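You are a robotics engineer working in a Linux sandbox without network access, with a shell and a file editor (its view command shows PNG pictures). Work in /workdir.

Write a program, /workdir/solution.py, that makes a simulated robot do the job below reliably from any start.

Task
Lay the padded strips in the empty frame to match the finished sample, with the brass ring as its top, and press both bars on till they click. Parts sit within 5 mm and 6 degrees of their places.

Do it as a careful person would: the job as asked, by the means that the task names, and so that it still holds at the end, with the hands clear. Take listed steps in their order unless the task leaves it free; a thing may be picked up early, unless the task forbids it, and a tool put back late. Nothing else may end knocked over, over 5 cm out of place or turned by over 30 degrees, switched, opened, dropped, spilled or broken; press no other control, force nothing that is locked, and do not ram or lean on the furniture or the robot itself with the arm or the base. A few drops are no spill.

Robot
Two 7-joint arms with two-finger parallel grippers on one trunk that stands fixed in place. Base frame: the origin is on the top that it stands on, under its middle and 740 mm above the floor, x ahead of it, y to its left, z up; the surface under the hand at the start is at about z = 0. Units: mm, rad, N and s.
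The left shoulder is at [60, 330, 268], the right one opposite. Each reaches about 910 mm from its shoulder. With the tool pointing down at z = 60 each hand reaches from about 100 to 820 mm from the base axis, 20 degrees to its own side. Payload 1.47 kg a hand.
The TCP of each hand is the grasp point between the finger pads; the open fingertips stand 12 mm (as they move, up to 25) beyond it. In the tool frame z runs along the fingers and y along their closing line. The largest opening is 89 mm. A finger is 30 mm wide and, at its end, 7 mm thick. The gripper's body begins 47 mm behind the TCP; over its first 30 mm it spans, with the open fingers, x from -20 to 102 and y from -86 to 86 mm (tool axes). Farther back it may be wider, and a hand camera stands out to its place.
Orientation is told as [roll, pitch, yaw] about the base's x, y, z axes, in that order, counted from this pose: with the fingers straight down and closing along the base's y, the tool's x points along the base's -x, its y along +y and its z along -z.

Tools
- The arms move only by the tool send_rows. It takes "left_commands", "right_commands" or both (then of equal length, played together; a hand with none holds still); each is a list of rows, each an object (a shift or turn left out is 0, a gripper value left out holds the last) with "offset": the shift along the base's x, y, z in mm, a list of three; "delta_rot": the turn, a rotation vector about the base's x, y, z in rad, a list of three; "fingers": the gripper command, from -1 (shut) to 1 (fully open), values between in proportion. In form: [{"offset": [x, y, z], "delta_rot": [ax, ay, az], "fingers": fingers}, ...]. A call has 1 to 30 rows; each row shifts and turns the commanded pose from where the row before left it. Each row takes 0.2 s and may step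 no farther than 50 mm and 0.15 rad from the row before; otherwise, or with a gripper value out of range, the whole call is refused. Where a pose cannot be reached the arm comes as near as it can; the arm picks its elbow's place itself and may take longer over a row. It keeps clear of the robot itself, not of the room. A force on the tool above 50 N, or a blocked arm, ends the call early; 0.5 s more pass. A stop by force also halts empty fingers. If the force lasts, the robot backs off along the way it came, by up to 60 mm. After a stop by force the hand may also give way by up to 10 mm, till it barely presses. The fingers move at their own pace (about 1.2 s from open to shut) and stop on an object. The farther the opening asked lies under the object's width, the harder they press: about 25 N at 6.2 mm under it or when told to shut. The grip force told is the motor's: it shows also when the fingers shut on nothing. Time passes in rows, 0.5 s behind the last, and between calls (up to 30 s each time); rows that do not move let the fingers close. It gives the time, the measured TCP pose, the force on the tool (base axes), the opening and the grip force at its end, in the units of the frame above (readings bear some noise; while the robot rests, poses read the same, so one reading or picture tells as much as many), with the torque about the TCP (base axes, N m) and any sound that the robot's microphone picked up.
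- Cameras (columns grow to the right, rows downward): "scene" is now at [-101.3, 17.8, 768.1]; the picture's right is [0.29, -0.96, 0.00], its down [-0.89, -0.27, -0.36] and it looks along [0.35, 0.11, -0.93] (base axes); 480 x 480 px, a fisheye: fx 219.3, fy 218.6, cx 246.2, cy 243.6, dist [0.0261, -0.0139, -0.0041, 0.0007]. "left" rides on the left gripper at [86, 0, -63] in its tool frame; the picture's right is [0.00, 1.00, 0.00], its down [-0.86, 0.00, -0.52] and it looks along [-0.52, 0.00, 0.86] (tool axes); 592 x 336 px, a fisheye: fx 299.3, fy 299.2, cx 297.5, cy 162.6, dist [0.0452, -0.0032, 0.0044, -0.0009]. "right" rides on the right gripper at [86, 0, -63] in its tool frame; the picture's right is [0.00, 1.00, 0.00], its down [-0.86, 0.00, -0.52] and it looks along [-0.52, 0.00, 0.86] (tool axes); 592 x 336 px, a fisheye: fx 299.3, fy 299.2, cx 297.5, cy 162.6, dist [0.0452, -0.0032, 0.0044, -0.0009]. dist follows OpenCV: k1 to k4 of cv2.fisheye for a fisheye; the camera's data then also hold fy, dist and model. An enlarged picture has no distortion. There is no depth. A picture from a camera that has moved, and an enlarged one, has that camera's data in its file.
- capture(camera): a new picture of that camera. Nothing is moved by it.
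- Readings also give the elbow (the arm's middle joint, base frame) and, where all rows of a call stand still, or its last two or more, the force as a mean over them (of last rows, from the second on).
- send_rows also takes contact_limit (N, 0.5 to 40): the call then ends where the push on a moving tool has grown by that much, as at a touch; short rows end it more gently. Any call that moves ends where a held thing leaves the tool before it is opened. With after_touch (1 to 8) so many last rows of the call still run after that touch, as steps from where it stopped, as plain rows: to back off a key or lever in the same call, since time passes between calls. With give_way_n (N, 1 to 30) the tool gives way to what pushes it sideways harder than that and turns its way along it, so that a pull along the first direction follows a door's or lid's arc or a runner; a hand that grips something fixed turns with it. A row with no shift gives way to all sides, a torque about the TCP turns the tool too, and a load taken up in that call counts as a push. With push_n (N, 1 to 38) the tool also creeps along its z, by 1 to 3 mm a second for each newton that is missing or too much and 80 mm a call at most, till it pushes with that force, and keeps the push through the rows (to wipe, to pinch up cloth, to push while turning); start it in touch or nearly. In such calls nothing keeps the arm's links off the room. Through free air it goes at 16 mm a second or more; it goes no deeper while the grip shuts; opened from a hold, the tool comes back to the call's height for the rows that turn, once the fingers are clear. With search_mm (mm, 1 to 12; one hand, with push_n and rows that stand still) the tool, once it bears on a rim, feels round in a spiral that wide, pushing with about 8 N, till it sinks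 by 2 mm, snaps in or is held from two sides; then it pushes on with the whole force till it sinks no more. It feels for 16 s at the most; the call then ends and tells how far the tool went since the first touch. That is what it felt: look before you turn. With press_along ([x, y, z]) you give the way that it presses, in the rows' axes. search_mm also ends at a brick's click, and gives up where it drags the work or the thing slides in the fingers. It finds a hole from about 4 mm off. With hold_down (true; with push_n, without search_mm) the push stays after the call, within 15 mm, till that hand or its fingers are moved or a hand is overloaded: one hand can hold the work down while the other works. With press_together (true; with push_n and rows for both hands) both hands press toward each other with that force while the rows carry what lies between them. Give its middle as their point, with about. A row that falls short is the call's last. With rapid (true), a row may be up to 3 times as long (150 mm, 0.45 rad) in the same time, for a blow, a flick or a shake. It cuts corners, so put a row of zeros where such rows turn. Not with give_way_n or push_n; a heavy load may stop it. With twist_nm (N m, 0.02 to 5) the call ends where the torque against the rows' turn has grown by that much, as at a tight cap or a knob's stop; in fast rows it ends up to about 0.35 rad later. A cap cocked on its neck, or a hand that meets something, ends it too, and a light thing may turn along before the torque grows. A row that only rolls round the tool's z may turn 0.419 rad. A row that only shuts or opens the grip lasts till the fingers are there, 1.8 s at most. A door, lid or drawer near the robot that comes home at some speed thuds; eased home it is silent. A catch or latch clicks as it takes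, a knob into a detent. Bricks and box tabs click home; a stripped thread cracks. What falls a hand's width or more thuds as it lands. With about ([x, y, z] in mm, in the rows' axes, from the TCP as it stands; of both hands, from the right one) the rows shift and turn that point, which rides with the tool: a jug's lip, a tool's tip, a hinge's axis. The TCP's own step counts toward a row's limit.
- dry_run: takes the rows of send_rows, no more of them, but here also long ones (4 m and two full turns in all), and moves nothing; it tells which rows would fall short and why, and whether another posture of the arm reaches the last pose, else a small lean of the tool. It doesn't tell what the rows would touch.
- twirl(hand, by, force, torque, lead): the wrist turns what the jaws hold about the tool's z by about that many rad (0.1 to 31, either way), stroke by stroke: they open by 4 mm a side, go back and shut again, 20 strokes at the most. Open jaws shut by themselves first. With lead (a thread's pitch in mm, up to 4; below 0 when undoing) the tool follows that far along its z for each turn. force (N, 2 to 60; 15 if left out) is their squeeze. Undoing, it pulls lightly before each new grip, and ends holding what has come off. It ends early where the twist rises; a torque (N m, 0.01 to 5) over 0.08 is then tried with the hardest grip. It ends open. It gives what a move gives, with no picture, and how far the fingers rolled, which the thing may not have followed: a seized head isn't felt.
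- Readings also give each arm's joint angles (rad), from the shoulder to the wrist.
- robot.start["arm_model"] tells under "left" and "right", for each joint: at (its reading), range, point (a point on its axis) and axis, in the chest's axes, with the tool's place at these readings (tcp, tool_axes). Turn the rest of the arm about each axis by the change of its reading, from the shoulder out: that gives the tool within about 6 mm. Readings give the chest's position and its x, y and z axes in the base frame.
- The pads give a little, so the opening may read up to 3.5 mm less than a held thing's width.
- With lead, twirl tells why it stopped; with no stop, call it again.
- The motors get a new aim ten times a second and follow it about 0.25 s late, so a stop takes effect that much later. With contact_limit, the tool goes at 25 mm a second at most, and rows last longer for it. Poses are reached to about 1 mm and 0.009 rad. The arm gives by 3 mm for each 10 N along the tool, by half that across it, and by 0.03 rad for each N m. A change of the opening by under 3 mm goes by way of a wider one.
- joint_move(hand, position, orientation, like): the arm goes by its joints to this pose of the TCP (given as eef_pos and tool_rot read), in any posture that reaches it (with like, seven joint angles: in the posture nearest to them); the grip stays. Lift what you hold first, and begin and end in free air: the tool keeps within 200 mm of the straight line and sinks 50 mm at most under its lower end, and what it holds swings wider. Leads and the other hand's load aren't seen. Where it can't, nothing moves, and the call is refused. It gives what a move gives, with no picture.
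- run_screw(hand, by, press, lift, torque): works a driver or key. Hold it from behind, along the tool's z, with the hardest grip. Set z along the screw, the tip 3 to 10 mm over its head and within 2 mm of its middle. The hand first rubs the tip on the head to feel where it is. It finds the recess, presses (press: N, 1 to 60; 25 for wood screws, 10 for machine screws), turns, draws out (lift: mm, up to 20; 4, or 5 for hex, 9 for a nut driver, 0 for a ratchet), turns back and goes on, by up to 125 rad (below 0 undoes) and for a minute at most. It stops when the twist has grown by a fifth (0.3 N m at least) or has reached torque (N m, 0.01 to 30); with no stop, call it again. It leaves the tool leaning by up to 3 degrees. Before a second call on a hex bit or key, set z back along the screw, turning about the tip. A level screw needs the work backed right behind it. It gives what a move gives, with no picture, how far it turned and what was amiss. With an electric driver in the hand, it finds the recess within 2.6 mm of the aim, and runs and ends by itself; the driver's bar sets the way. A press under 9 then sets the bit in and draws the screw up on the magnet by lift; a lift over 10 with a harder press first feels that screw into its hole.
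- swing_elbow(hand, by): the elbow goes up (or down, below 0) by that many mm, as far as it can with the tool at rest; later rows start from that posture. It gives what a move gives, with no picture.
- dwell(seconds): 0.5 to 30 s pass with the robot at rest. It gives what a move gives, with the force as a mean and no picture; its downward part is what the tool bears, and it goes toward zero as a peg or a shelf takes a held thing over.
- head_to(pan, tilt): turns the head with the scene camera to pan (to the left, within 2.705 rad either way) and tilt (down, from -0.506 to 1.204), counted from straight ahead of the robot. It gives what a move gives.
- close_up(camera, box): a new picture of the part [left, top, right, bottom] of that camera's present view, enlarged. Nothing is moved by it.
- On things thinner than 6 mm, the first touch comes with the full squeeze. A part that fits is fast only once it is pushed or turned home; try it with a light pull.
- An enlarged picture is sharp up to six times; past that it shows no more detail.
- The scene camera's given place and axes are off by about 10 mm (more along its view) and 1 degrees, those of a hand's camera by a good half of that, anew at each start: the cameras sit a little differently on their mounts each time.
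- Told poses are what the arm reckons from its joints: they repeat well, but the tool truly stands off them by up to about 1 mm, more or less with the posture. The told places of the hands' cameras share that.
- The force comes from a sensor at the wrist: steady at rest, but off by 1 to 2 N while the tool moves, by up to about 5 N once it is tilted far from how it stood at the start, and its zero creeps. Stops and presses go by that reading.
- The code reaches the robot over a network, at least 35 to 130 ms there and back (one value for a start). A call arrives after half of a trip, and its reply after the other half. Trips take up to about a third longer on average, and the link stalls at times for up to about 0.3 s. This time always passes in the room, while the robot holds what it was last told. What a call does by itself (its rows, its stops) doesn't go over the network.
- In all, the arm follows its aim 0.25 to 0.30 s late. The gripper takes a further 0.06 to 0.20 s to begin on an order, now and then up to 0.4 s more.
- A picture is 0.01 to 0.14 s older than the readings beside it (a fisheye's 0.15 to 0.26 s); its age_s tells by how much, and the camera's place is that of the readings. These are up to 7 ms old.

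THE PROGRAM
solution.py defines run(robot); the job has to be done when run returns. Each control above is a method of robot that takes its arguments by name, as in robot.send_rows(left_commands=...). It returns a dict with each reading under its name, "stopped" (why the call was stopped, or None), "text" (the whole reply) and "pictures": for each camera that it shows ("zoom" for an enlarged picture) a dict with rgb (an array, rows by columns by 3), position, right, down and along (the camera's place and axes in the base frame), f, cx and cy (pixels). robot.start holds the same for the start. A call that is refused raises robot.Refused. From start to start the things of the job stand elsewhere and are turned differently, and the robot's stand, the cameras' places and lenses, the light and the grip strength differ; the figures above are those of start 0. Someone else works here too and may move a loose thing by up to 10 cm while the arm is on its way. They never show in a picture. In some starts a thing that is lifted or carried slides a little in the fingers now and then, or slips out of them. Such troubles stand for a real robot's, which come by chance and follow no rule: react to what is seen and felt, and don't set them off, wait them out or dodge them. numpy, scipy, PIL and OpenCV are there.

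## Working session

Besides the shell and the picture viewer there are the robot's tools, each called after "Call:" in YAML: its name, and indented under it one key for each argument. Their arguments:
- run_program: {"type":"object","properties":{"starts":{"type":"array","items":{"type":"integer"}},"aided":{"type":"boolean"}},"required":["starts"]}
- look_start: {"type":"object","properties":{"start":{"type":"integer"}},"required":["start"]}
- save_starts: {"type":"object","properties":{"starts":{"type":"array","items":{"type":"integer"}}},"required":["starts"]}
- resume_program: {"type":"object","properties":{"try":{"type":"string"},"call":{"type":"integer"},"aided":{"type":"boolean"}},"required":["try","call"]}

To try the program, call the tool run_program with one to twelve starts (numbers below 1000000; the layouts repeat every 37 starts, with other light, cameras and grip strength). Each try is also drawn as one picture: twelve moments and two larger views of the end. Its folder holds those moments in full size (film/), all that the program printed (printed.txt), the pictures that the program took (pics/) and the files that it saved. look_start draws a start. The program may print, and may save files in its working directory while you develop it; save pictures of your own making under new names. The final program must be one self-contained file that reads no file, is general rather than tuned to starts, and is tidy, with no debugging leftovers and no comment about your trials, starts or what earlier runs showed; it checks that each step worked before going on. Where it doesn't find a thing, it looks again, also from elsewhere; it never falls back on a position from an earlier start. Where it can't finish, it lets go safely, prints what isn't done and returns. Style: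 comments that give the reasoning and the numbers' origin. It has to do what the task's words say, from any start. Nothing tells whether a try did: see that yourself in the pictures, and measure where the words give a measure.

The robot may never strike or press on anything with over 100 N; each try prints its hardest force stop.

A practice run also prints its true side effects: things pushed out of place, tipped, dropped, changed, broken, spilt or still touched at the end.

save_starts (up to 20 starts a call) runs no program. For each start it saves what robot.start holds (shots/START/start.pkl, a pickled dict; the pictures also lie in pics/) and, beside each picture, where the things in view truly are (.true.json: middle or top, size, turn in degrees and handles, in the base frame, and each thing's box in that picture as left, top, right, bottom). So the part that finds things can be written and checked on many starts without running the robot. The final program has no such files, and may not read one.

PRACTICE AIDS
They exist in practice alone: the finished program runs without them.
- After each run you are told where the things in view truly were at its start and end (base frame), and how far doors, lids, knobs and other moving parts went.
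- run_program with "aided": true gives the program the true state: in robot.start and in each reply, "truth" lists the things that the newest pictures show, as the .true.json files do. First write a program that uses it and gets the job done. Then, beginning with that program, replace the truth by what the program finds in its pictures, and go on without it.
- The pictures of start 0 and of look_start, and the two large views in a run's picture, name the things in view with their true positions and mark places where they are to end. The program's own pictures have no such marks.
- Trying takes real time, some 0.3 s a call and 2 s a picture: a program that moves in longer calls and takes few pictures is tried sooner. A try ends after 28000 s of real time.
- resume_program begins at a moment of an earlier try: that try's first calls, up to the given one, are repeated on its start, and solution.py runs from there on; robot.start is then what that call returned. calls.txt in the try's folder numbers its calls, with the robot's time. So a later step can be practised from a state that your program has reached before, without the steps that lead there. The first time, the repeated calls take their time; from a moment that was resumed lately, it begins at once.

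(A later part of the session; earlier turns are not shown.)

```bash
cd /workdir && sed -n 640,1040p src/e_job.py && cat src/f_run.py src/z_debug.py r1.py
```

```text
        bare = self.chart.like["wood"] > 0.5
        bare = cv2.morphologyEx(bare.astype(np.uint8), cv2.MORPH_CLOSE, self.chart.disc(3)) > 0
        bare &= ~self.occupied(part)
        room = cv2.distanceTransform(np.pad(bare, 1).astype(np.uint8), cv2.DIST_L2, 5)[1:-1, 1:-1]
        room *= Chart.CELL
        balls = np.vstack([hand_balls(grasp.width + 8), arm.load])
        places = self.chart.points[::12, ::12][room[::12, ::12] > 30] * (1, 1, 0)
        spots = []
        for yaw in np.arange(0, 2 * np.pi, np.pi / 8):
            rest = part.resting(0, 0, turn(Z, yaw) @ turn(X, way * TIPPED) @ level, 0)
            centres = (rest @ grasp.held.inv())(balls[:, :3])
            low = centres[:, 2] - balls[:, 3] < CLUTTER
            cells = (places[:, None] + centres[low] - self.chart.points[0, 0])[..., 1::-1] / Chart.CELL
            spare = (sample(room, cells) - balls[low, 3]).min(1)
            spots += [(np.linalg.norm(p - now.p) / 200 + np.linalg.norm(p - self.frame.p) / 100
                       - min(s, 40) / 15, rest.shifted(p), yaw)
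                      for p, s in zip(places, spare) if s > 14]
        spots = sorted(spots, key=lambda s: s[0])[:900]
        tools = [s[1] @ grasp.held.inv() for s in spots]
        q, gaps = arm.feasible(tools + [t.shifted(Z * 60) for t in tools], grasp.width + 8)
        gaps = gaps.reshape(2, -1).min(0)
        order = sorted(np.flatnonzero(gaps > 12), key=lambda i: spots[i][0] + np.abs(q[i] - arm.q).max())
        if not order:
            raise Trouble(f"there is no room to put {part} down")

        def outcome(i):
            rest, yaw = spots[i][1:]
            return part.resting(*rest.p[:2], turn(Z, yaw) @ turn(X, way * np.pi / 2) @ level, 0)

        def handy(i):
            try:
                return self.best_grasp(part, outcome(i)).direct
            except Trouble:
                return False

        placers = [a for a in self.arms if self.way_in(a, part, Pose(Z * 28, DOWN))]
        likely = [i for i in order if any(270 < np.hypot(*(spots[i][1].p - a.shoulder)[:2]) < 660
                                          for a in placers)]
        i = next((i for i in likely[:12] if handy(i)), order[0])
        tool = tools[i]
        note("set down", spots[i][1], tool, way=way)
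        try:
            arm.travel(tool.shifted(Z * 60))
            self.still_held(grasp, part)
            if grasp.slid:
                # Its lower end touches first; 8 N turn it level between the pads.
                arm.feel(tool.shifted(Z * -8), 8.0)
            else:
                arm.move(tool.shifted(Z * 28))
                arm.feel(tool.shifted(Z * -6), 2.0)
                if arm.pose.p[2] > tool.p[2] + 12:
                    grasp.slid = True
                    raise Trouble(f"{part} met something above the table")
        except Trouble:
            self.chart.like["wood"][self.chart.within(Pose(spots[i][1].p), np.array([60, 60]))] = 0
            raise
        note("down", arm.pose, want=tool.p, force=arm.force)
        # It is let go while it bears on the table: falling even 1 mm would swing a tipped one
        # back over its edge. Then it leans on the lower finger, which is drawn out level.
        arm.grip(grasp.width + 5)
        self.let_go(part, outcome(i))
        peek(arm, part)
        out = lifted(arm.aim, 12)
        if way:
            out.p[2] = arm.aim.p[2] + 2
        arm.move(out, step=3)
        peek(arm, part)
        arm.move(lifted(out, 15), lifted(out, 15).shifted(Z * 50))

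    # ------------------------------------------------------------------------ laying

    def over_frame(self, grasp, part):
        """Carries the part over the frame and measures both; gives the pose that lays it."""
        arm = grasp.arm
        for _ in range(3):
            way = self.way_in(arm, part, grasp.held)
            if way is None:
                break
            arm.travel(way[0])
            self.still_held(grasp, part)
            view, hover = arm.look(), arm.aim
            held = self.check_hold(grasp, part, view)
            if held is None:
                part.doubts += 1
                grasp.slid, grasp.direct = True, False
                raise Trouble(f"{part} doesn't sit in the fingers as it was taken")
            grasp.held, arm.load = held, load_of(part, held)
            # Held near its end, the hand's own small turns would swing the other end too far.
            if abs(held.p[0]) > 0.7 * part.half[0] + 2:
                break
            view.block_box(hover @ held, -part.half - 2, part.half + 2)
            if self.check_frame(arm, view):
                note("frame", self.frame)
                return max(self.slot_tools(part, held), key=lambda t: t.R[:, 1] @ way[1].R[:, 1])
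        grasp.direct = False
        raise Trouble(f"{part} can't be laid as it is held, or the frame isn't where it was")

    def check_hold(self, grasp, part, view):
        """How the part sits in the hand, or None. A slide is believed once two views show it."""
        arm, hover, pale = grasp.arm, grasp.arm.aim, part.colour in CHECKS
        asides = [hover.shifted(hover.R @ by) for by in
                  ((110, 0, 0), (0, 150, 0), (0, -150, 0), (70, 0, 0), (0, 0, -80))]
        poses = [p for p, gap in zip(asides, arm.feasible(asides, arm.opening)[1]) if gap > 5]
        # Pale cloth in the hand's shadow hardly shows against the felt, so it isn't tried there.
        poses = [None] * (not pale) + poses
        # One that has pitched between the pads still fits a level hold by about 0.55.
        need = 0.3 if pale else max(0.3, 0.62 - 0.1 * part.doubts)
        seen, best = [grasp.held], (need, None)
        for k, pose in enumerate(poses):
            if pose:
                arm.move(pose)
                view = arm.look()
            self.still_held(grasp, part)
            sure, held = self.in_hand(grasp, part, view)
            if sure > 0.3:
                if any(abs(held.p[0] - other.p[0]) < 3 for other in seen):
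                    best = max(best, (sure, held), key=lambda b: b[0])
                seen.append(held)
            if best[1] and best[0] > (0.6 if pale else 0.75) - 0.05 * k:
                break
        return best[1]

    def room_for_tips(self, grasp, tool):
        """How far over the pose tool the fingertips stay just above the strips that lie there."""
        reach = fingertip(grasp.width) + grasp.arm.tip_error
        tips = tool([(x, s * (grasp.width / 2 + 3.5), reach) for x in (-15, 15) for s in (1, -1)])
        over_strips = any(box_distance((self.frame @ p.slot).inv()(tips)[:, :2], -p.half[:2],
                                       p.half[:2]).min() < 2 for p in self.parts if p.done)
        return (TOP + 1.0 - tips[:, 2].min()) * over_strips

    def free_sides(self, part):
        """The ways along and across a strip's place in which nothing has been laid yet."""
        away, axis = self.frame.R @ self.lay @ (-1, 1, 0), self.frame.R @ part.slot.R[:, 0]
        return axis * (axis @ away), away - axis * (axis @ away)

    def lay_strip(self, grasp, part):
        arm = grasp.arm
        home = self.over_frame(grasp, part)
        rise = max(1.2, self.room_for_tips(grasp, home))
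        along, across = self.free_sides(part)
        against_rail = (self.frame.R @ part.slot.p) @ across > INNER - WIDE
        # After a misfit it starts farther off, to sweep home whatever stuck out into its place;
        # but over a rail with pegs there is no more room than 4.5 mm.
        aside = ASIDE * (1, 2.5, 4.5)[part.misfits % 3]
        by_along, by_across = (min(aside, 4.5) * way if against_rail and abs(way @ self.frame.R[:, 1]) > 0.5
                               else aside * way for way in (along, across))
        note("lay", home, rise=rise, tight=against_rail, aside=aside)
        start = home.shifted(by_along + by_across)
        arm.move(start.shifted(Z * 60), start.shifted(Z * (HIGH + 8)))
        part.misfits += 1
        if against_rail:
            # The gap is hardly wider than the strip. The rail is lower than the strips, so this
            # one is first slid against them over it; then its leading end is dipped, to meet
            # the end rail while the other end still clears the one opposite.
            step = RAIL - FLOOR
            high = self.lower(grasp, part, start.shifted(Z * step), max(rise - step, 2.5))
            level = home.shifted(by_along - OVERRUN * across + Z * (step + high))
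            arm.move(level, step=2)
            arm.settle(level)
            note("level", arm.pose, want=level.p, force=arm.force)
            middle = Pose((self.frame @ part.slot).p)
            dipped = middle @ Pose(R=turn(np.cross(along, Z), DIP / part.half[0])) @ middle.inv() @ home
            # It no longer presses on its neighbours, or it would drag the frame along by them.
            end = dipped.shifted(Z * max(DIP + high - 0.5, self.room_for_tips(grasp, dipped))
                                 - 2 * OVERRUN * along)
            lag = (arm.aim.p - arm.pose.p) * (1, 1, 0)
            end = end.shifted(Z * self.lower(grasp, part, end.shifted(by_along + lag), 0))
        else:
            end = home.shifted(Z * self.lower(grasp, part, start, rise) - OVERRUN * (along + across))
        arm.move(end, step=2)
        arm.settle(end)
        note("end", arm.pose, want=end.p, force=arm.force, turn=rotvec(end.R @ arm.pose.R.T))
        self.still_held(grasp, part)
        arm.grip(grasp.width + 7)
        self.let_go(part, self.frame @ part.slot)
        self.press_home(arm, part, arm.clicks)

    @staticmethod
    def lower(grasp, part, floor, height):
        """Lowers the held part to that height over the pose floor; gives the height it's left at."""
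        arm = grasp.arm
        if arm.feel(floor.shifted(Z * height), 3.0):
            return height
        met = arm.pose.p[2] - floor.p[2]
        note("lower", arm.pose, met=met, force=arm.force)
        # Rails and strips stand 8 to 18 mm over the felt. A touch much lower than that only
        # means that the part hangs low in the fingers; a higher one, that it hangs aslant.
        if met > HIGH + 1:
            grasp.slid, grasp.direct = True, False
        if met > 4.5:
            raise Trouble(f"{part} met something {met:.1f} mm too high")
        return max(height, met + 1)

    def nearly_home(self, part):
        """Whether the part lies flat in its place, or a strip so near that a finger can't go between."""
        off = (self.frame @ part.slot).inv() @ part.pose
        if not upright(off) or abs(off.p[2]) > 3:
            return False
        if part.is_bar:
            return np.abs(off.p).max() < 3 and abs(np.sin(off.yaw)) < 0.04
        along, across = np.array(self.free_sides(part)) @ (part.pose.p - self.frame(part.slot.p))
        skew = np.sin(2 * off.yaw) / 2 if part.size[0] == part.size[1] else np.sin(off.yaw)
        return -3 < along < part.half[0] and -3 < across < 25 and abs(skew) < 0.35

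    def push_home(self, arm, part):
        """Pushes a strip into its place with the shut fingers, from the side and then the end."""
        along, across = self.free_sides(part)
        tool = max(self.slot_tools(part, Pose(Z * (fingertip(0) + HIGH / 2 - DEPTH), DOWN)),
                   key=lambda t: t.R[:, 1] @ arm.pose.R[:, 1]).shifted(Z * arm.tip_error)
        corners = part.pose(box_points(-part.half, part.half)) - self.frame(part.slot.p)
        # The shut fingertips measure 14 by 30 mm.
        for way, half, finger, abreast in ((across, part.half[1], 7, corners.mean(0) @ along),
                                           (along, part.half[0], 15, 0)):
            out = (corners @ way).max() - half
            if out > 1.5:
                end = tool.shifted(along * abreast + way * (half + finger - OVERRUN))
                start = end.shifted(way * (out + 4))
                note("push", start, out=out)
                arm.travel(lifted(start, 40))
                arm.grip(0)
                if not arm.feel(start, 3.0):
                    raise Trouble(f"the fingers didn't get down beside {part}")
                arm.move(end, step=3)
                arm.settle(end)
                peek(arm, part)
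                arm.move(end.shifted(way * 2), lifted(end.shifted(way * 2), 40))

    def press(self, arm, point, newtons):
        """Presses on a point with the shut fingertips; gives how much higher it felt it."""
        touch = Pose(point + Z * (fingertip(0) + arm.tip_error), straight_down(arm.pose))
        above = lifted(touch, 14)
        if np.linalg.norm((arm.pose.p - touch.p)[:2]) > 2 or arm.opening > 2:
            arm.move(Pose((*arm.aim.p[:2], max(above.p[2], arm.aim.p[2] + 9)), arm.aim.R), above)
            arm.grip(0)
        arm.feel(lifted(touch, -3 - 0.4 * newtons), newtons, step=2.0)
        note("press", newtons, high=arm.pose.p[2] - touch.p[2], force=arm.force)
        return arm.pose.p[2] - touch.p[2]

    def press_home(self, arm, part, clicks):
        """Presses on a part that lies in its place, and calls it done if it lies as it should."""
        place = self.frame @ part.slot
        if part.is_bar:
            # Free of the fingers, it centres itself on the pegs as it is pressed.
            for along, newtons in ((0, 10.0), (PEG_ALONG, 25.0), (-PEG_ALONG, 25.0), (0, 25.0)):
                proud = self.press(arm, place((along, 0, BAR[2] / 2 - SNAP)), newtons)
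                # Still on top of a peg, it isn't forced.
                if abs(proud) > PEG - 3 or (arm.clicks > clicks and abs(proud) < 2):
                    break
            if arm.clicks == clicks:
                print(f"no click was heard from {part}")
        else:
            # A light touch tells whether it lies on the felt; a firm one frees it if it's wedged.
            proud = self.press(arm, place(Z * HIGH / 2), 3.0)
            if proud > 1.5:
                proud = self.press(arm, place(Z * HIGH / 2), 12.0)
        part.done = abs(proud) < 2
        arm.move(arm.aim.shifted(Z * 8), arm.aim.shifted(Z * 55), opening=32)
        if not part.done:
            raise Trouble(f"{part} doesn't lie flat in its place: its top is off by {proud:.1f} mm")
        part.pose = place

    def fit_bar(self, grasp, part):
        arm, clicks = grasp.arm, grasp.arm.clicks
        home = self.over_frame(grasp, part)
        middle = self.frame @ part.slot
        arm.move(home.shifted(Z * 50), home.shifted(Z * (PEG + 5)))
        # The pegs' chamfers catch it from 1.3 mm off. If it comes down on their tops instead,
        # it is tried that much to each side and turned each way, as along, across and yaw.
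        for by in [(0, 0, 0), *(s * np.diag([1.4, 1.1, 0.014])[i] for i in (1, 0, 2) for s in (1, -1)),
                   *box_points((-1.6, -1.3, 0), (1.6, 1.3, 0))[::2]]:
            above = (slid(middle, by) @ middle.inv() @ home).shifted(Z * (PEG + 2.5))
            arm.move(arm.aim.shifted(Z * (above.p[2] - arm.aim.p[2])), above)
            arm.settle(above)
            arm.feel(arm.aim.shifted(Z * -PEG), 8.0, step=1.5)
            note("on pegs", np.array(by), high=arm.pose.p[2] - home.p[2], force=arm.force)
            self.still_held(grasp, part)
            if arm.pose.p[2] - home.p[2] < PEG - 3:
                break
        else:
            raise Trouble(f"{part} doesn't find the pegs")
        arm.grip(grasp.width + 10)
        self.let_go(part, middle)
        self.press_home(arm, part, clicks)

    # ------------------------------------------------------------------------ the whole

    def prepare(self):
        """Reads the sample, finds the frame and the parts, and fits the cameras to them."""
        if not self.furniture:
            # Nothing is known of the room yet, but straight up from the start the way is free.
            for arm in self.arms:
                arm.joint_move(PARKED)
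        self.read_the_sample()
        self.survey()
        if not self.spot_frame(self.chart):
            raise Trouble("the frame can't be found")
        first = self.frame
        for arm in sorted(self.arms, key=lambda a: -np.linalg.norm(a.shoulder - self.frame.p)):
            self.calibrate(arm)
            note("calibrated", arm.hand, self.frame, mount=arm.mount * (1, 1, 1, 100, 100, 100), tip=arm.tip_error)
        # The frame, now known well, shows how far the scene camera's told place is off,
        # provided that it still stands where that camera first saw it.
        self.survey()
        seen = self.chart.find_frame()
        if seen and np.linalg.norm(first.p - seen[0].p) < 6 and np.linalg.norm(self.frame.p - first.p) < 40:
            off = self.frame.p - seen[0].p
            self.scene_mount[:3] += off @ self.chart.views[0].told.R
            self.sample = self.sample.shifted(off)
        else:
            self.spot_frame(self.chart)
        self.resurvey()
        self.ready = True
        save(self, "prep")

    def step(self):
        """The next thing to do, from what is known now."""
        grasp = self.holding
        if not self.ready:
            self.prepare()
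        elif grasp is None:
            part = self.left_over()[0]
            try:
                self.take(part)
            except Cornered as why:
                print(why)
                self.draw_out(part)
        elif not grasp.direct or grasp.tries == 2:
            # After two failures in one hold, the hold itself is in doubt.
            grasp.slid |= grasp.tries == 2
            self.set_down(grasp, grasp.part)
        else:
            grasp.tries += 1
            (self.fit_bar if grasp.part.is_bar else self.lay_strip)(grasp, grasp.part)

    def left_over(self):
        return [part for part in self.parts if not part.done]

    def recover(self):
        """After trouble: a lost part is written off, and the hands go up out of the clutter."""
        grasp = self.holding
        if grasp:
            # Fingers that have lost their part need a moment to shut.
            grasp.arm.call("dwell", seconds=0.5)
            if grasp.arm.opening < grasp.width - 5:
                fell_at = grasp.arm.pose @ grasp.held
                self.let_go(grasp.part, Pose.flat(*fell_at.p[:2], 13, fell_at.yaw))
                grasp.part.fell = True
        for arm in self.arms:
            if arm.pose.p[2] < 95:
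                arm.move(arm.aim.shifted(Z * (100 - arm.aim.p[2])), step=15, contact_limit=20)
            if not self.ready:
                # The scene camera is needed next.
                arm.park()

    def attempt(self, action):
        """Tells whether the action went through; if not, says why and makes the hands safe."""
        for next_action in (action, self.recover):
            try:
                next_action()
                return next_action is action
            except FAILURES as why:
                print(why)
        return False

    def work(self):
        """Steps on until all is done, or until STEPS in a row have finished no part."""
        fruitless = 0
        while (self.left_over() or not self.ready) and fruitless < STEPS:
            before = len(self.left_over())
            self.attempt(self.step)
            fruitless += 1 if self.ready else STEPS / 4
            if len(self.left_over()) < before:
                fruitless = 0
                save(self, "p%02d" % (18 - len(self.left_over())))
                note("saved", 18 - len(self.left_over()), real=time.time() - T0)

    def release_here(self):
        """Lowers what is held onto whatever lies under it and lets go."""
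        grasp, arm = self.holding, self.holding.arm
        arm.feel(Pose((*arm.aim.p[:2], 20), arm.aim.R), 3.0)
        arm.grip(grasp.width + 12)
        self.let_go(grasp.part, None)
        self.recover()

    def leave(self):
        """Puts down what is still held and takes both hands away."""
        if self.holding:
            self.attempt(lambda: self.set_down(self.holding, self.holding.part))
        if self.holding:
            self.attempt(self.release_here)
        for arm in self.arms:
            self.attempt(arm.park)


def run(robot):
    job = Job(robot)
    job.work()
    job.leave()
    if not job.ready:
        print("Not done: the sample or the frame couldn't be made out, so nothing was laid.")
    elif job.left_over():
        print("Not done:", ", ".join(map(str, job.left_over())))
    else:
        print("All strips are laid and both bars are on.")

import time, pickle, os
T0 = time.time()
JOB = None
def fmt(v):
    if isinstance(v, Pose):
        R = v.R @ DOWN if v.R[2, 2] < -0.3 else v.R
        return "<%s|%s>" % (" ".join("%.1f" % x for x in v.p), " ".join("%.3f" % x for x in Rotation.from_matrix(R).as_euler("xyz")))
    if isinstance(v, np.ndarray): return "[%s]" % " ".join("%.4g" % round(x, 3 if np.abs(v).max() < 0.2 else 1) for x in v.ravel())
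    if isinstance(v, (float, np.floating)): return "%.2f" % v
    return str(v)
import builtins, traceback
def print(*a, **k):
    note("TROUBLE", *a)
    if a and isinstance(a[0], Exception) and not isinstance(a[0], Trouble): builtins.print(traceback.format_exc()[-900:])
def note(*a, **k):
    builtins.print("%4.0f" % (JOB.readings["time"] if JOB else 0), "#%d" % CALLS[0], *map(fmt, a), *("%s=%s" % (n, fmt(v)) for n, v in k.items()), flush=True)
CALLS = [0]
class Spy:
    def __init__(s, robot): s._r = robot; s.start = robot.start; s.Refused = robot.Refused
    def __getattr__(s, name):
        f = getattr(s._r, name)
        def g(**k):
            CALLS[0] += 1
            r = f(**k)
            if name in ('capture', 'close_up'):
                TRUTH['n'] = TRUTH.get('n', 2) + 1
                if 'truth' in r: TRUTH['t'] = r['truth']
            extra = [l for l in r['text'].split('\n') if not (l.startswith(('left_', 'right_', 'chest', 'head', 'time')) or 'joints allow' in l or l.startswith('stops so far'))]
            extra = [e for e in extra if 'changed by as much' not in e]
            if name in ('send_rows', 'joint_move') and extra: note('   ', name, [e[:18] if 'changed by as much' in e else e[:150] for e in extra])
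            return r
        return g
def save(job, name):
    r = job.robot; job.robot = None
    for a in job.arms: a.robot = None
    ch = job.chart; v = ch.views; ch.views = []; like = ch.like; ch.like = {'wood': like['wood']}
    pts = ch.points; ch.points = pts.astype(np.float32)
    def plain(o):
        if isinstance(o, Pose): return ('Pose', o.p, o.R)
        if isinstance(o, (list, tuple)): return type(o)(plain(x) for x in o)
        return o
    st = dict(frame=plain(job.frame), sample=plain(job.sample), lay=job.lay, furniture=plain(job.furniture), scene_mount=job.scene_mount,
              parts=[(p.colour, p.size, plain(p.slot), plain(p.pose), p.done) for p in job.parts],
              arms=[(a.mount, a.tip_error, plain(a.aim)) for a in job.arms], call=CALLS[0],
              start={k: v for k, v in r.start.items() if k != 'pictures'}, wood=(like['wood'] * 255).astype(np.uint8), seen=ch.seen)
    pickle.dump(st, open(name + '.pkl', 'wb'))
    ch.views = v; ch.like = like; ch.points = pts
    job.robot = r
    for a in job.arms: a.robot = r
def load(robot, path):
    st = pickle.load(open(path, 'rb'))
    def rich(o):
        if isinstance(o, tuple) and len(o) == 3 and isinstance(o[0], str): return Pose(o[1], o[2])
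        if isinstance(o, (list, tuple)): return type(o)(rich(x) for x in o)
        return o
    now = robot.start; robot.start = {**st['start'], **{k: v for k, v in now.items() if k != 'arm_model'}}
    job = Job(robot); job.frame = rich(st['frame']); job.sample = rich(st['sample']); job.lay = st['lay']; job.furniture[:] = rich(st['furniture']); job.scene_mount = st['scene_mount']
    for c, size, slot, pose, done in st['parts']:
        p = Part(c, BAR if c == 'brown' else size, rich(slot)); p.pose = rich(pose); p.done = done; job.parts.append(p)
        if p.is_bar: p.slot = Pose((0, np.sign(p.slot.p[1]) * PEG_ACROSS, RAIL + BAR[2] / 2))
    for a, (m, t, aim) in zip(job.arms, st['arms']): a.mount, a.tip_error, a.aim = m, t, rich(aim)
    ch = Chart.__new__(Chart); xs, ys = np.arange(-40, 820, 2.5), np.arange(-1020, 1020, 2.5)
    ch.points = np.stack([*np.meshgrid(xs, ys, indexing='ij'), np.full((len(xs), len(ys)), 16.)], -1); ch.like = {'wood': st['wood'] / np.float32(255)}; ch.seen = st['seen']; ch.views = []
    job.ready = True; job.chart = ch; CALLS[0] = st['call']
    return job
TRUTH = {}
def true_of(part, pose):
    T = [t for t in TRUTH.get('t', []) if abs(t['size'][0] - part.size[0]) < 3 or part.is_bar]
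    if not T: return None
    t = min(T, key=lambda t: np.linalg.norm(t['centre'] - pose.p))
    return "%s,%s,%s" % (t['centre'], t['yaw'], t['tilt'])
ND = [0]
def dump(kind, views, part, guess, **k):
    ND[0] += 1
    pickle.dump(dict(kind=kind, views=[(v.call, v.pose.p, v.pose.R, np.packbits(v.clear > 0)) for v in views], colour=part and part.colour, size=part and part.size, guess=(guess.p, guess.R),
                     truth=TRUTH.get('t'), **{n: (v.p, v.R) if isinstance(v, Pose) else v for n, v in k.items()}), open('d%03d_%s.pkl' % (CALLS[0], kind), 'wb'))
_vi = View.__init__
def _init(s, picture, *a):
    _vi(s, picture, *a); s.call = TRUTH.get('n')
View.__init__ = _init

def peek(arm, part):
    if 'truth' in arm.robot.start:
        arm.robot.capture(camera=arm.hand)
        note('peek', arm.pose, arm.opening, arm.force, true_of(part, arm.pose))


def run(robot):
    global JOB
    job = JOB = Job(Spy(robot))
    job.work()
    job.leave()
    note("END", *job.left_over(), real=time.time() - T0)
    builtins.print('\n' * 3000)
```

```bash
cd /workdir && cat bm.py n1.py n2.py n5.py n7.py mk.py fake.py ed.py lg.sh res.sh build.sh final.sh
```

```text
# benchmark helpers
from off import *
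import json,sys
C=pickle.load(open('cases.pkl','rb'))
def pic(f):
    c=json.load(open(f+'.json')); c={k:(np.array(v) if isinstance(v,list) else v) for k,v in c.items()}
    c['rgb']=cv2.imread(f+'.png')[...,::-1].copy(); return c
def views_of(c):
    out=[]
    for f,p,R,clear in c['views']:
        v=View(pic(f)); v.pose=Pose(p,R); v.clear=np.unpackbits(clear)[:v.clear.size].reshape(v.clear.shape).astype(np.float32); v.file=f; out.append(v)
    return out
def part_of(c): return Part(c['colour'],c['size'],None)
def overlay(v,part=None,pose=None,col=(255,0,0),im=None):
    if im is None:
        im=v.rgb.copy(); im[v.clear==0]=im[v.clear==0]*0.7+(50,0,0); im=im.clip(0,255).astype(np.uint8).copy()
    if pose is not None:
        O=silhouette(part,pose.inv()(v.pose.p))[3]
        for u in v.project(pose(O)): cv2.circle(im,tuple(u.round().astype(int).tolist()),0,col,-1)
    return im
if __name__=='__main__':
    ims=[]
    for i in map(int,sys.argv[1:]):
        c=C[i]; print(i,c['run'],c['call'],c['colour'],c['size'][0],c['T'] and (c['T']['centre'],c['T']['yaw'],c['T']['tilt']),c['other'] and c['other']['size'][0])
        V=views_of(c); row=[overlay(v,part_of(c),Pose(*c['guess'])) for v in V]
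        ims+=row+[row[0]*0]*(3-len(row))
    sheet(ims,3)
from bm import *
def skin(part,count=900):
    """points, normals, areas"""
    r=1.5 if part.is_bar else 3.0
    low,high=-part.half+(0 if part.is_bar else PLATE)*Z,part.half
    # quasi-random
    k=np.arange(count)[:,None]+0.5
    pts,area=[],[]
    size=high-low
    A=np.array([size[1]*size[2]*4,size[0]*size[2],size[0]*size[1]]); 
    for axis,side in itertools.product(range(3),(0,1)):
        n=int(count*A[axis]/A.sum()/2)
        u=np.stack([(np.arange(n)+0.5)/n,(np.arange(n)*0.6180339887+0.3)%1],1)
        p=np.insert(u,axis,side,1)
        w=np.full(n,np.prod(size)/size[axis]/n)
        if axis:
            # crowd toward the ends
            t=2*p[:,0]-1; a=0.6*(size[0]>60)
            p[:,0]=(t+a*np.sin(np.pi*t)/np.pi+1)/2; w=w*(1+a*np.cos(np.pi*t))
        pts.append(low+p*size); area.append(w)
    p=np.vstack(pts); area=np.concatenate(area)
    core=np.clip(p,low+r,high-r); d=np.linalg.norm(p-core,axis=1)
    N=(p-core)/d[:,None]
    return (core+r*N).astype(np.float32),N.astype(np.float32),(area*(r/d)**2).astype(np.float32)

def likeness(view,part,pose,colour):
    def hull(margin):
        mask=np.zeros(view.clear.shape,np.uint8)
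        pts=pose(box_points(-part.half-margin,part.half+margin,5))
        pts=pts[unit(pts-view.pose.p)@view.pose.R[:,2]>0.15]
        if len(pts)>2: cv2.fillConvexPoly(mask,cv2.convexHull(view.project(pts).astype(np.int32)),1)
        return mask>0
    near=hull(np.array([45,30,0])); inner=hull(np.array([4,4,0]))[near]; ring=hull(np.array([25,20,0]))[near]&~inner
    col=view.colour[near]; clear=view.clear[near]>0
    like=classify(col); gate=like[colour]+(like['cream'] if colour=='white' else 0)
    bins=np.clip((col+(1.2,1.2,2.4))/(0.04,0.04,0.12),0,(63,63,31))
    bins=np.ravel_multi_index(bins.astype(int).T,(64,64,32))
    def share(w):
        count=np.bincount(bins,w*clear,minlength=64*64*32).astype(np.float32)
        return gaussian_filter(count.reshape(64,64,32)/np.float32(count.sum()+20),0.8,truncate=3).ravel()[bins]
    own=share(gate*inner); other=share(ring+inner*(1-gate))
    out=np.full(near.shape,-1,np.float32)
    out[near]=2*own/(own+other+2e-5)-1
    return out

if __name__=='__main__':
    ims=[]
    for i in map(int,sys.argv[1:]):
        c=C[i]; V=views_of(c); part=part_of(c); g=Pose(*c['guess'])
        for v in V[:2]:
            L=likeness(v,part,g,kind(part))
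            ims+=[overlay(v,part,g),np.dstack([(L+1)*127]*3).astype(np.uint8)]
    sheet(ims,4,scale=0.8)
from n1 import *
import time
class Evidence:
    def __init__(self,views,part,guess,colour=None):
        self.part,self.views=part,views
        self.points,self.normals,self.areas=skin(part)
        self.maps=[]
        for v in views:
            L=likeness(v,part,guess,colour or kind(part))
            L=cv2.GaussianBlur(L,(0,0),0.5*v.pixels_per_mm(guess.p))
            self.maps.append(np.dstack([L,v.clear]))
        self.level=guess.p[2]
        self.rng=np.random.default_rng(0)
    def weigh(self,p,R,length):
        """for many poses: agreeing area, area of top seen, its value"""
        k=(length/self.part.size[0]).astype(np.float32)
        p=p.astype(np.float32);R=R.astype(np.float32)
        scale=np.ones((len(k),1,3),np.float32); scale[:,0,0]=k
        out=0
        for v,m in zip(self.views,self.maps):
            eye0=(v.pose.p-p[0])@R[0]
            keep=(unit(eye0-self.points)*self.normals).sum(1)>-0.25
            P,N,A=self.points[keep],self.normals[keep],self.areas[keep]
            W=(P*scale)@R.transpose(0,2,1)+p[:,None]; WN=N@R.transpose(0,2,1)
            ray=v.pose.p.astype(np.float32)-W
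            w=np.maximum((ray*WN).sum(-1),0)/np.linalg.norm(ray,axis=-1)*((v.pose.p[2]-self.level)/ray[...,2])**2*A*np.where(np.abs(N[:,0])>0.7,1,k[:,None])
            s=sample(m,v.project(W)); w=w*s[...,1]
            strict=np.clip((WN[...,2]-0.3)/0.55,0.1,1)
            val=np.where(s[...,0]>0,s[...,0],s[...,0]*strict)
            out=out+np.stack([(w*val).sum(1),(w*strict).sum(1),(w*strict*s[...,0]).sum(1)])
        return out
    def climb(self,pose,length,spread,prior=None,n=48,rounds=9):
        """spread: along, across, up, roll, pitch, yaw, length in level axes"""
        along=pose.R[:,0] if abs(pose.R[2,0])<0.7 else pose.R[:,1]
        B=turn(Z,np.arctan2(along[1],along[0]))
        spread=np.array(spread,float); mean=np.zeros(7); cov=np.eye(7)*0.5
        def poses(x):
            x=x*spread
            return pose.p+x[:,:3]@B.T, Rotation.from_rotvec(x[:,3:6]@B.T).as_matrix()@pose.R, np.maximum(length+x[:,6],10)
        w=np.log(n/4+0.5)-np.log(np.arange(1,n//4+1)); w/=w.sum()
        unit_=self.weigh(*poses(mean[None]))[1,0]+1
        for _ in range(rounds):
            z=self.rng.standard_normal((n//2,7)); x=mean+np.vstack([0*z[:1],z,-z])@np.linalg.cholesky(cov).T
            val=self.weigh(*poses(x))[0]/unit_-(x**2)@(np.full(7,0.003) if prior is None else prior)
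            top=x[np.argsort(-val)[:len(w)]]
            d=top-mean; mean=w@top
            cov=0.25*cov+0.75*(d.T*w)@d+1e-9*np.eye(7)
        p,R,L=poses(mean[None]); a,t,q=self.weigh(p,R,L)[:,0]
        return a,Pose(p[0],R[0]),L[0],q/(t+1)
def truth_err(c,pose):
    T=c['T']; d=pose.p-T['centre']; yaw=np.radians(T['yaw'])
    d=d@turn(Z,yaw)
    return d, np.degrees(wrap(2*(np.arctan2(pose.R[1,0],pose.R[0,0])-yaw))/2), np.degrees(np.arccos(np.clip(pose.R[2,2],-1,1)))
def run(i):
    c=C[i]; V=views_of(c); part=part_of(c); g=Pose(*c['guess']); t0=time.time()
    along=g.R[:,0] if abs(g.R[2,0])<0.7 else g.R[:,1]; yaw=np.arctan2(along[1],along[0])
    g=Pose.flat(*g.p[:2],13,yaw)
    E=Evidence(V[:2],part,g); res=[]
    h=max(part.half[0],25)
    for way in (np.eye(3),turn(X,np.pi/2),turn(X,-np.pi/2)):
        for ground in (0,8):
            res.append(E.climb(part.resting(*g.p[:2],turn(Z,yaw)@way,ground),part.size[0],(8,5,0,0,0,6/h,12)))
    b=max(res,key=lambda r:r[0])
    res.append(E.climb(b[1],b[2],(4,3,4,0.15,5/h,2/h,6)))
    return i,[(r[0],r[1].p,r[1].R,r[2],r[3]) for r in res],time.time()-t0
if __name__=='__main__':
    from multiprocessing import Pool
    cv2.setNumThreads(1)
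    idx=list(map(int,sys.argv[1:])) or range(len(C))
    with Pool(2) as p: R=p.map(run,idx)
    if not sys.argv[1:]: pickle.dump(R,open('n2.pkl','wb'))
    else:
        for i,res,t in R:
            c=C[i]; print(i,c['colour'],c['size'][0],c['T'] and (c['T']['centre'],c['T']['tilt']),'%.2fs'%t)
            m=max(r[0] for r in res)
            for r in res: print('   %.3f q%.2f L%.1f'%(r[0]/m,r[4],r[3]),c['T'] and ' '.join(map(fmt,truth_err(c,Pose(r[1],r[2])))))
from n2 import *
R=pickle.load(open('n4.pkl','rb'))
np.set_printoptions(precision=2,suppress=True,linewidth=220)
print(np.mean([r[3] for r in R],0))
rows=[]
for i,r,e,t in R:
    c=C[i]; T=c['T']
    if not T: continue
    sc=np.array([x[0]*x[1] for x in e]); k=(sc*(1,.92,.92,.75)).argmax(); b=e[k]
    d,dy,tilt=truth_err(c,Pose(b[2],b[3])); dr,_,_=truth_err(c,Pose(r[1],r[2]))
    rows.append((i,T['tilt'],tilt,*d,b[4]-c['size'][0],r[3]-c['size'][0],dr[2],r[4],b[0],*[x[1] for x in e],*[x[0] for x in e]))
A=np.array(rows)
names='i Ttilt tilt dx dy dz edgeL regL regz q outline f0 f+ f- f180 o0 o+ o- o180'.split()
for sel,name in ((A[:,1]==0,'flat'),(A[:,1]==90,'side')):
    print(name,sel.sum(),'wrong class',(np.abs(A[sel,2]-A[sel,1])>45).sum(),'wrong ground',(np.abs(A[sel,5])>3).sum())
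    for k in range(2,11): print('  ',names[k],np.percentile(A[sel,k],[0,1,5,50,95,99,100]))
print(names)
for r in A:
    if r[1] or abs(r[2])>10 or abs(r[5])>2.5 or abs(r[7])>7 or abs(r[4])>3 or r[10]<0.55: print('%-6s %3d'%(C[int(r[0])]['colour'],C[int(r[0])]['size'][0]),len(C[int(r[0])]['views']),' '.join('%4.0f'%x for x in r[:3]),' '.join('%5.1f'%x for x in r[3:9]),' '.join('%3.0f'%(100*x) for x in r[9:]))
from n2 import *
R={r[0]:r for r in pickle.load(open('n4.pkl','rb'))}
def back(view,part,pose):
    eye=pose.inv()(view.pose.p)
    along=np.arange(4-part.half[0],part.half[0]-4,0.7)
    grid=np.stack(np.broadcast_arrays(along[:,None],np.arange(-3,4),-part.half[2]),-1)
    uv=view.project(pose(grid)); ok=view.shows(uv).all(1)
    slant=(-eye[2]-part.half[2])/np.linalg.norm(eye[1:])
    if slant<0.2 or ok.mean()<0.4: return None
    col=sample(view.colour,uv).mean(1)
    if part.colour in CHECKS:
        light=col[:,2]; light=(light-gaussian_filter(light,4))*ok
        periods=np.arange(3,12,0.04)
        waves=np.abs(np.exp(2j*np.pi*along/periods[:,None])@light)
        peak=waves[np.abs(periods/CHECKS[part.colour]-1)<0.04].max()
        return slant,peak/np.median(waves),200*peak/ok.sum(),np.median(col[ok,2])
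    b=np.array([-0.07,0.11]); u=np.array(PALETTE[part.colour][:2])-b
    m=np.median(col[ok],0)
    return slant,(m[:2]-b)@u/(u@u),0,m[2]
S={}
for i,c in enumerate(C):
    T=c['T']
    if not T: continue
    V=views_of(c); part=part_of(c)
    for k in (1,2,3):
        e=R[i][2][k]; pose=Pose(e[2],e[3])
        for v in V:
            b=back(v,part,pose)
            if b: S.setdefault((c['colour'],'up' if T['tilt']<25 else 'side' if T['tilt']<120 else 'over','top' if k==3 else 'flank'),[]).append((i,k,*b))
np.set_printoptions(precision=2,suppress=True,linewidth=220)
for key in sorted(S):
    A=np.array(S[key])
    if key[1]=='up' or key[2]=='top': print(key,len(A),np.percentile(A[:,3],[0,2,10,50,100]),np.percentile(A[:,4],[0,2,10,50,100]) if key[0] in CHECKS else '', 'lowest',[(int(a[0]),round(a[2],2),round(a[5],1)) for a in A[np.argsort(A[:,3])[:3]].tolist()])
    else: print(key,' '.join('%d/%d:%.2f'%(a[0],a[1],a[3])+('(%.1f)'%a[4] if a[4] else '') for a in A))
# collect the benchmark cases
from off import *
import json
def cases(run):
    files=sorted(glob.glob(run+'/pics/*.json')); J=[json.load(open(f)) for f in files]
    base=sum(os.path.basename(f).startswith('000') for f in files)
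    out=[]
    for f in sorted(glob.glob(run+'/d*_fit.pkl')):
        try: d=pickle.load(open(f,'rb'))
        except Exception as e: continue
        V=[]
        for n,p,R,clear in d['views']:
            i=n-(3-base)
            if i>=len(J) or np.linalg.norm(np.array(J[i]['position'])-p)>25: V=None; break
            V.append((files[i][:-5],p,R,clear))
        if not V: continue
        g=d['guess'][0]; T=None; other=None
        for t in d['truth'] or []:
            if 'frame' in t['name']: continue
            if np.linalg.norm((np.array(t['centre'])-g)[:2])<32:
                if colour_of(t)==d['colour'] and abs(t['size'][0]-d['size'][0])<3: T=t
                elif colour_of(t)==d['colour']: other=t
        c=dict(run=run,call=int(os.path.basename(f)[1:].split('_')[0]),views=V,colour=d['colour'],size=d['size'],guess=d['guess'],T=T,other=other,all=d['truth'])
        if out and out[-1]['views'][0][0]==V[0][0]: c['guess']=out[-1]['guess']; out[-1]=c
        else: out.append(c)
    return out
C=[]
for run in sorted(glob.glob('runs/0[123]*')):
    if os.path.exists(run+'/prep.pkl'):
        c=cases(run); C+=c
        if c: print(run[5:],len(c),sum(x['T'] is not None for x in c),end='; ')
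pickle.dump(C,open('cases.pkl','wb'))
print(len(C)); print(C[-40]['T'])
import collections
print(collections.Counter((c['T']['tilt']) for c in C if c['T']))
print(collections.Counter((c['colour'],c['T'] is not None) for c in C))
from off import *
class Fake:
    class Refused(Exception): pass
    def __init__(s): s.start={}
def job_of(path):
    j=load(Fake(),path); lib.JOB=j; return j
def parked(j):
    for a in j.arms:
        j.readings[a.hand+'_joint angles']=PARKED.copy(); t=a.tool_at(PARKED)
        j.readings[a.hand+'_eef_pos']=t.p; j.readings[a.hand+'_tool_rot']=Rotation.from_matrix(t.R@DOWN).as_euler('xyz'); j.readings[a.hand+'_gripper_width']=34; a.aim=t

def sub(path,pairs):
    path='/workdir/src/'+path
    s=open(path).read()
    for a,b in pairs:
        assert s.count(a)==1,(path,a,s.count(a))
        s=s.replace(a,b)
    open(path,'w').write(s)
def between(path,a,b,new):
    path='/workdir/src/'+path
    s=open(path).read(); i=s.index(a); j=s.index(b,i+1) if b else len(s)
    open(path,'w').write(s[:i]+new+s[j:])
#!/bin/sh
for r in "$@"; do echo "== $r"
grep -v "^$" runs/$r/printed.txt | grep -v "locate\|peek\| fit \| grip \|in hand\| frame <\| lay <\| end <\|saved\|level <\|inspect <\|press 3.00 high=-\?[01]\.\|stopped in row\|calibrated\| down <\|heard: snap\|on pegs .0 0 0. high=[1-4]\|press 10.00 high=-\?[01]\." | sed 's/ piece of / /; s/ force=.*//; s/the //g' | cut -c1-${W:-150} | awk '{k=$0; sub(/^ *[0-9]+ #[0-9]+ /,"",k); if (k!=p) print; p=k}' | head -${N:-40}; done
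#!/bin/sh
# res.sh run pNN [stop-after-count]  -> builds a resume program and prints the call number
sed "s/RUN/$1/; s/PKL/$2/" r2.py > /tmp/r.py
[ -n "$3" ] && sed -i "s/^    job.work()/    job.parts[$3:] = []\n    job.work()/" /tmp/r.py
./build.sh /tmp/r.py
python3 -c "import pickle; print('call', pickle.load(open('runs/$1/$2.pkl','rb'))['call'])"
#!/bin/sh
cat src/[a-y]_*.py src/z_debug.py > lib.py
cat lib.py "$1" > solution.py
#!/bin/sh
cat src/[a-y]_*.py | grep -v '^\s*\(note\|dump\|peek\|save\)(' > ${1:-solution.py}
python3 -m py_compile ${1:-solution.py}
```

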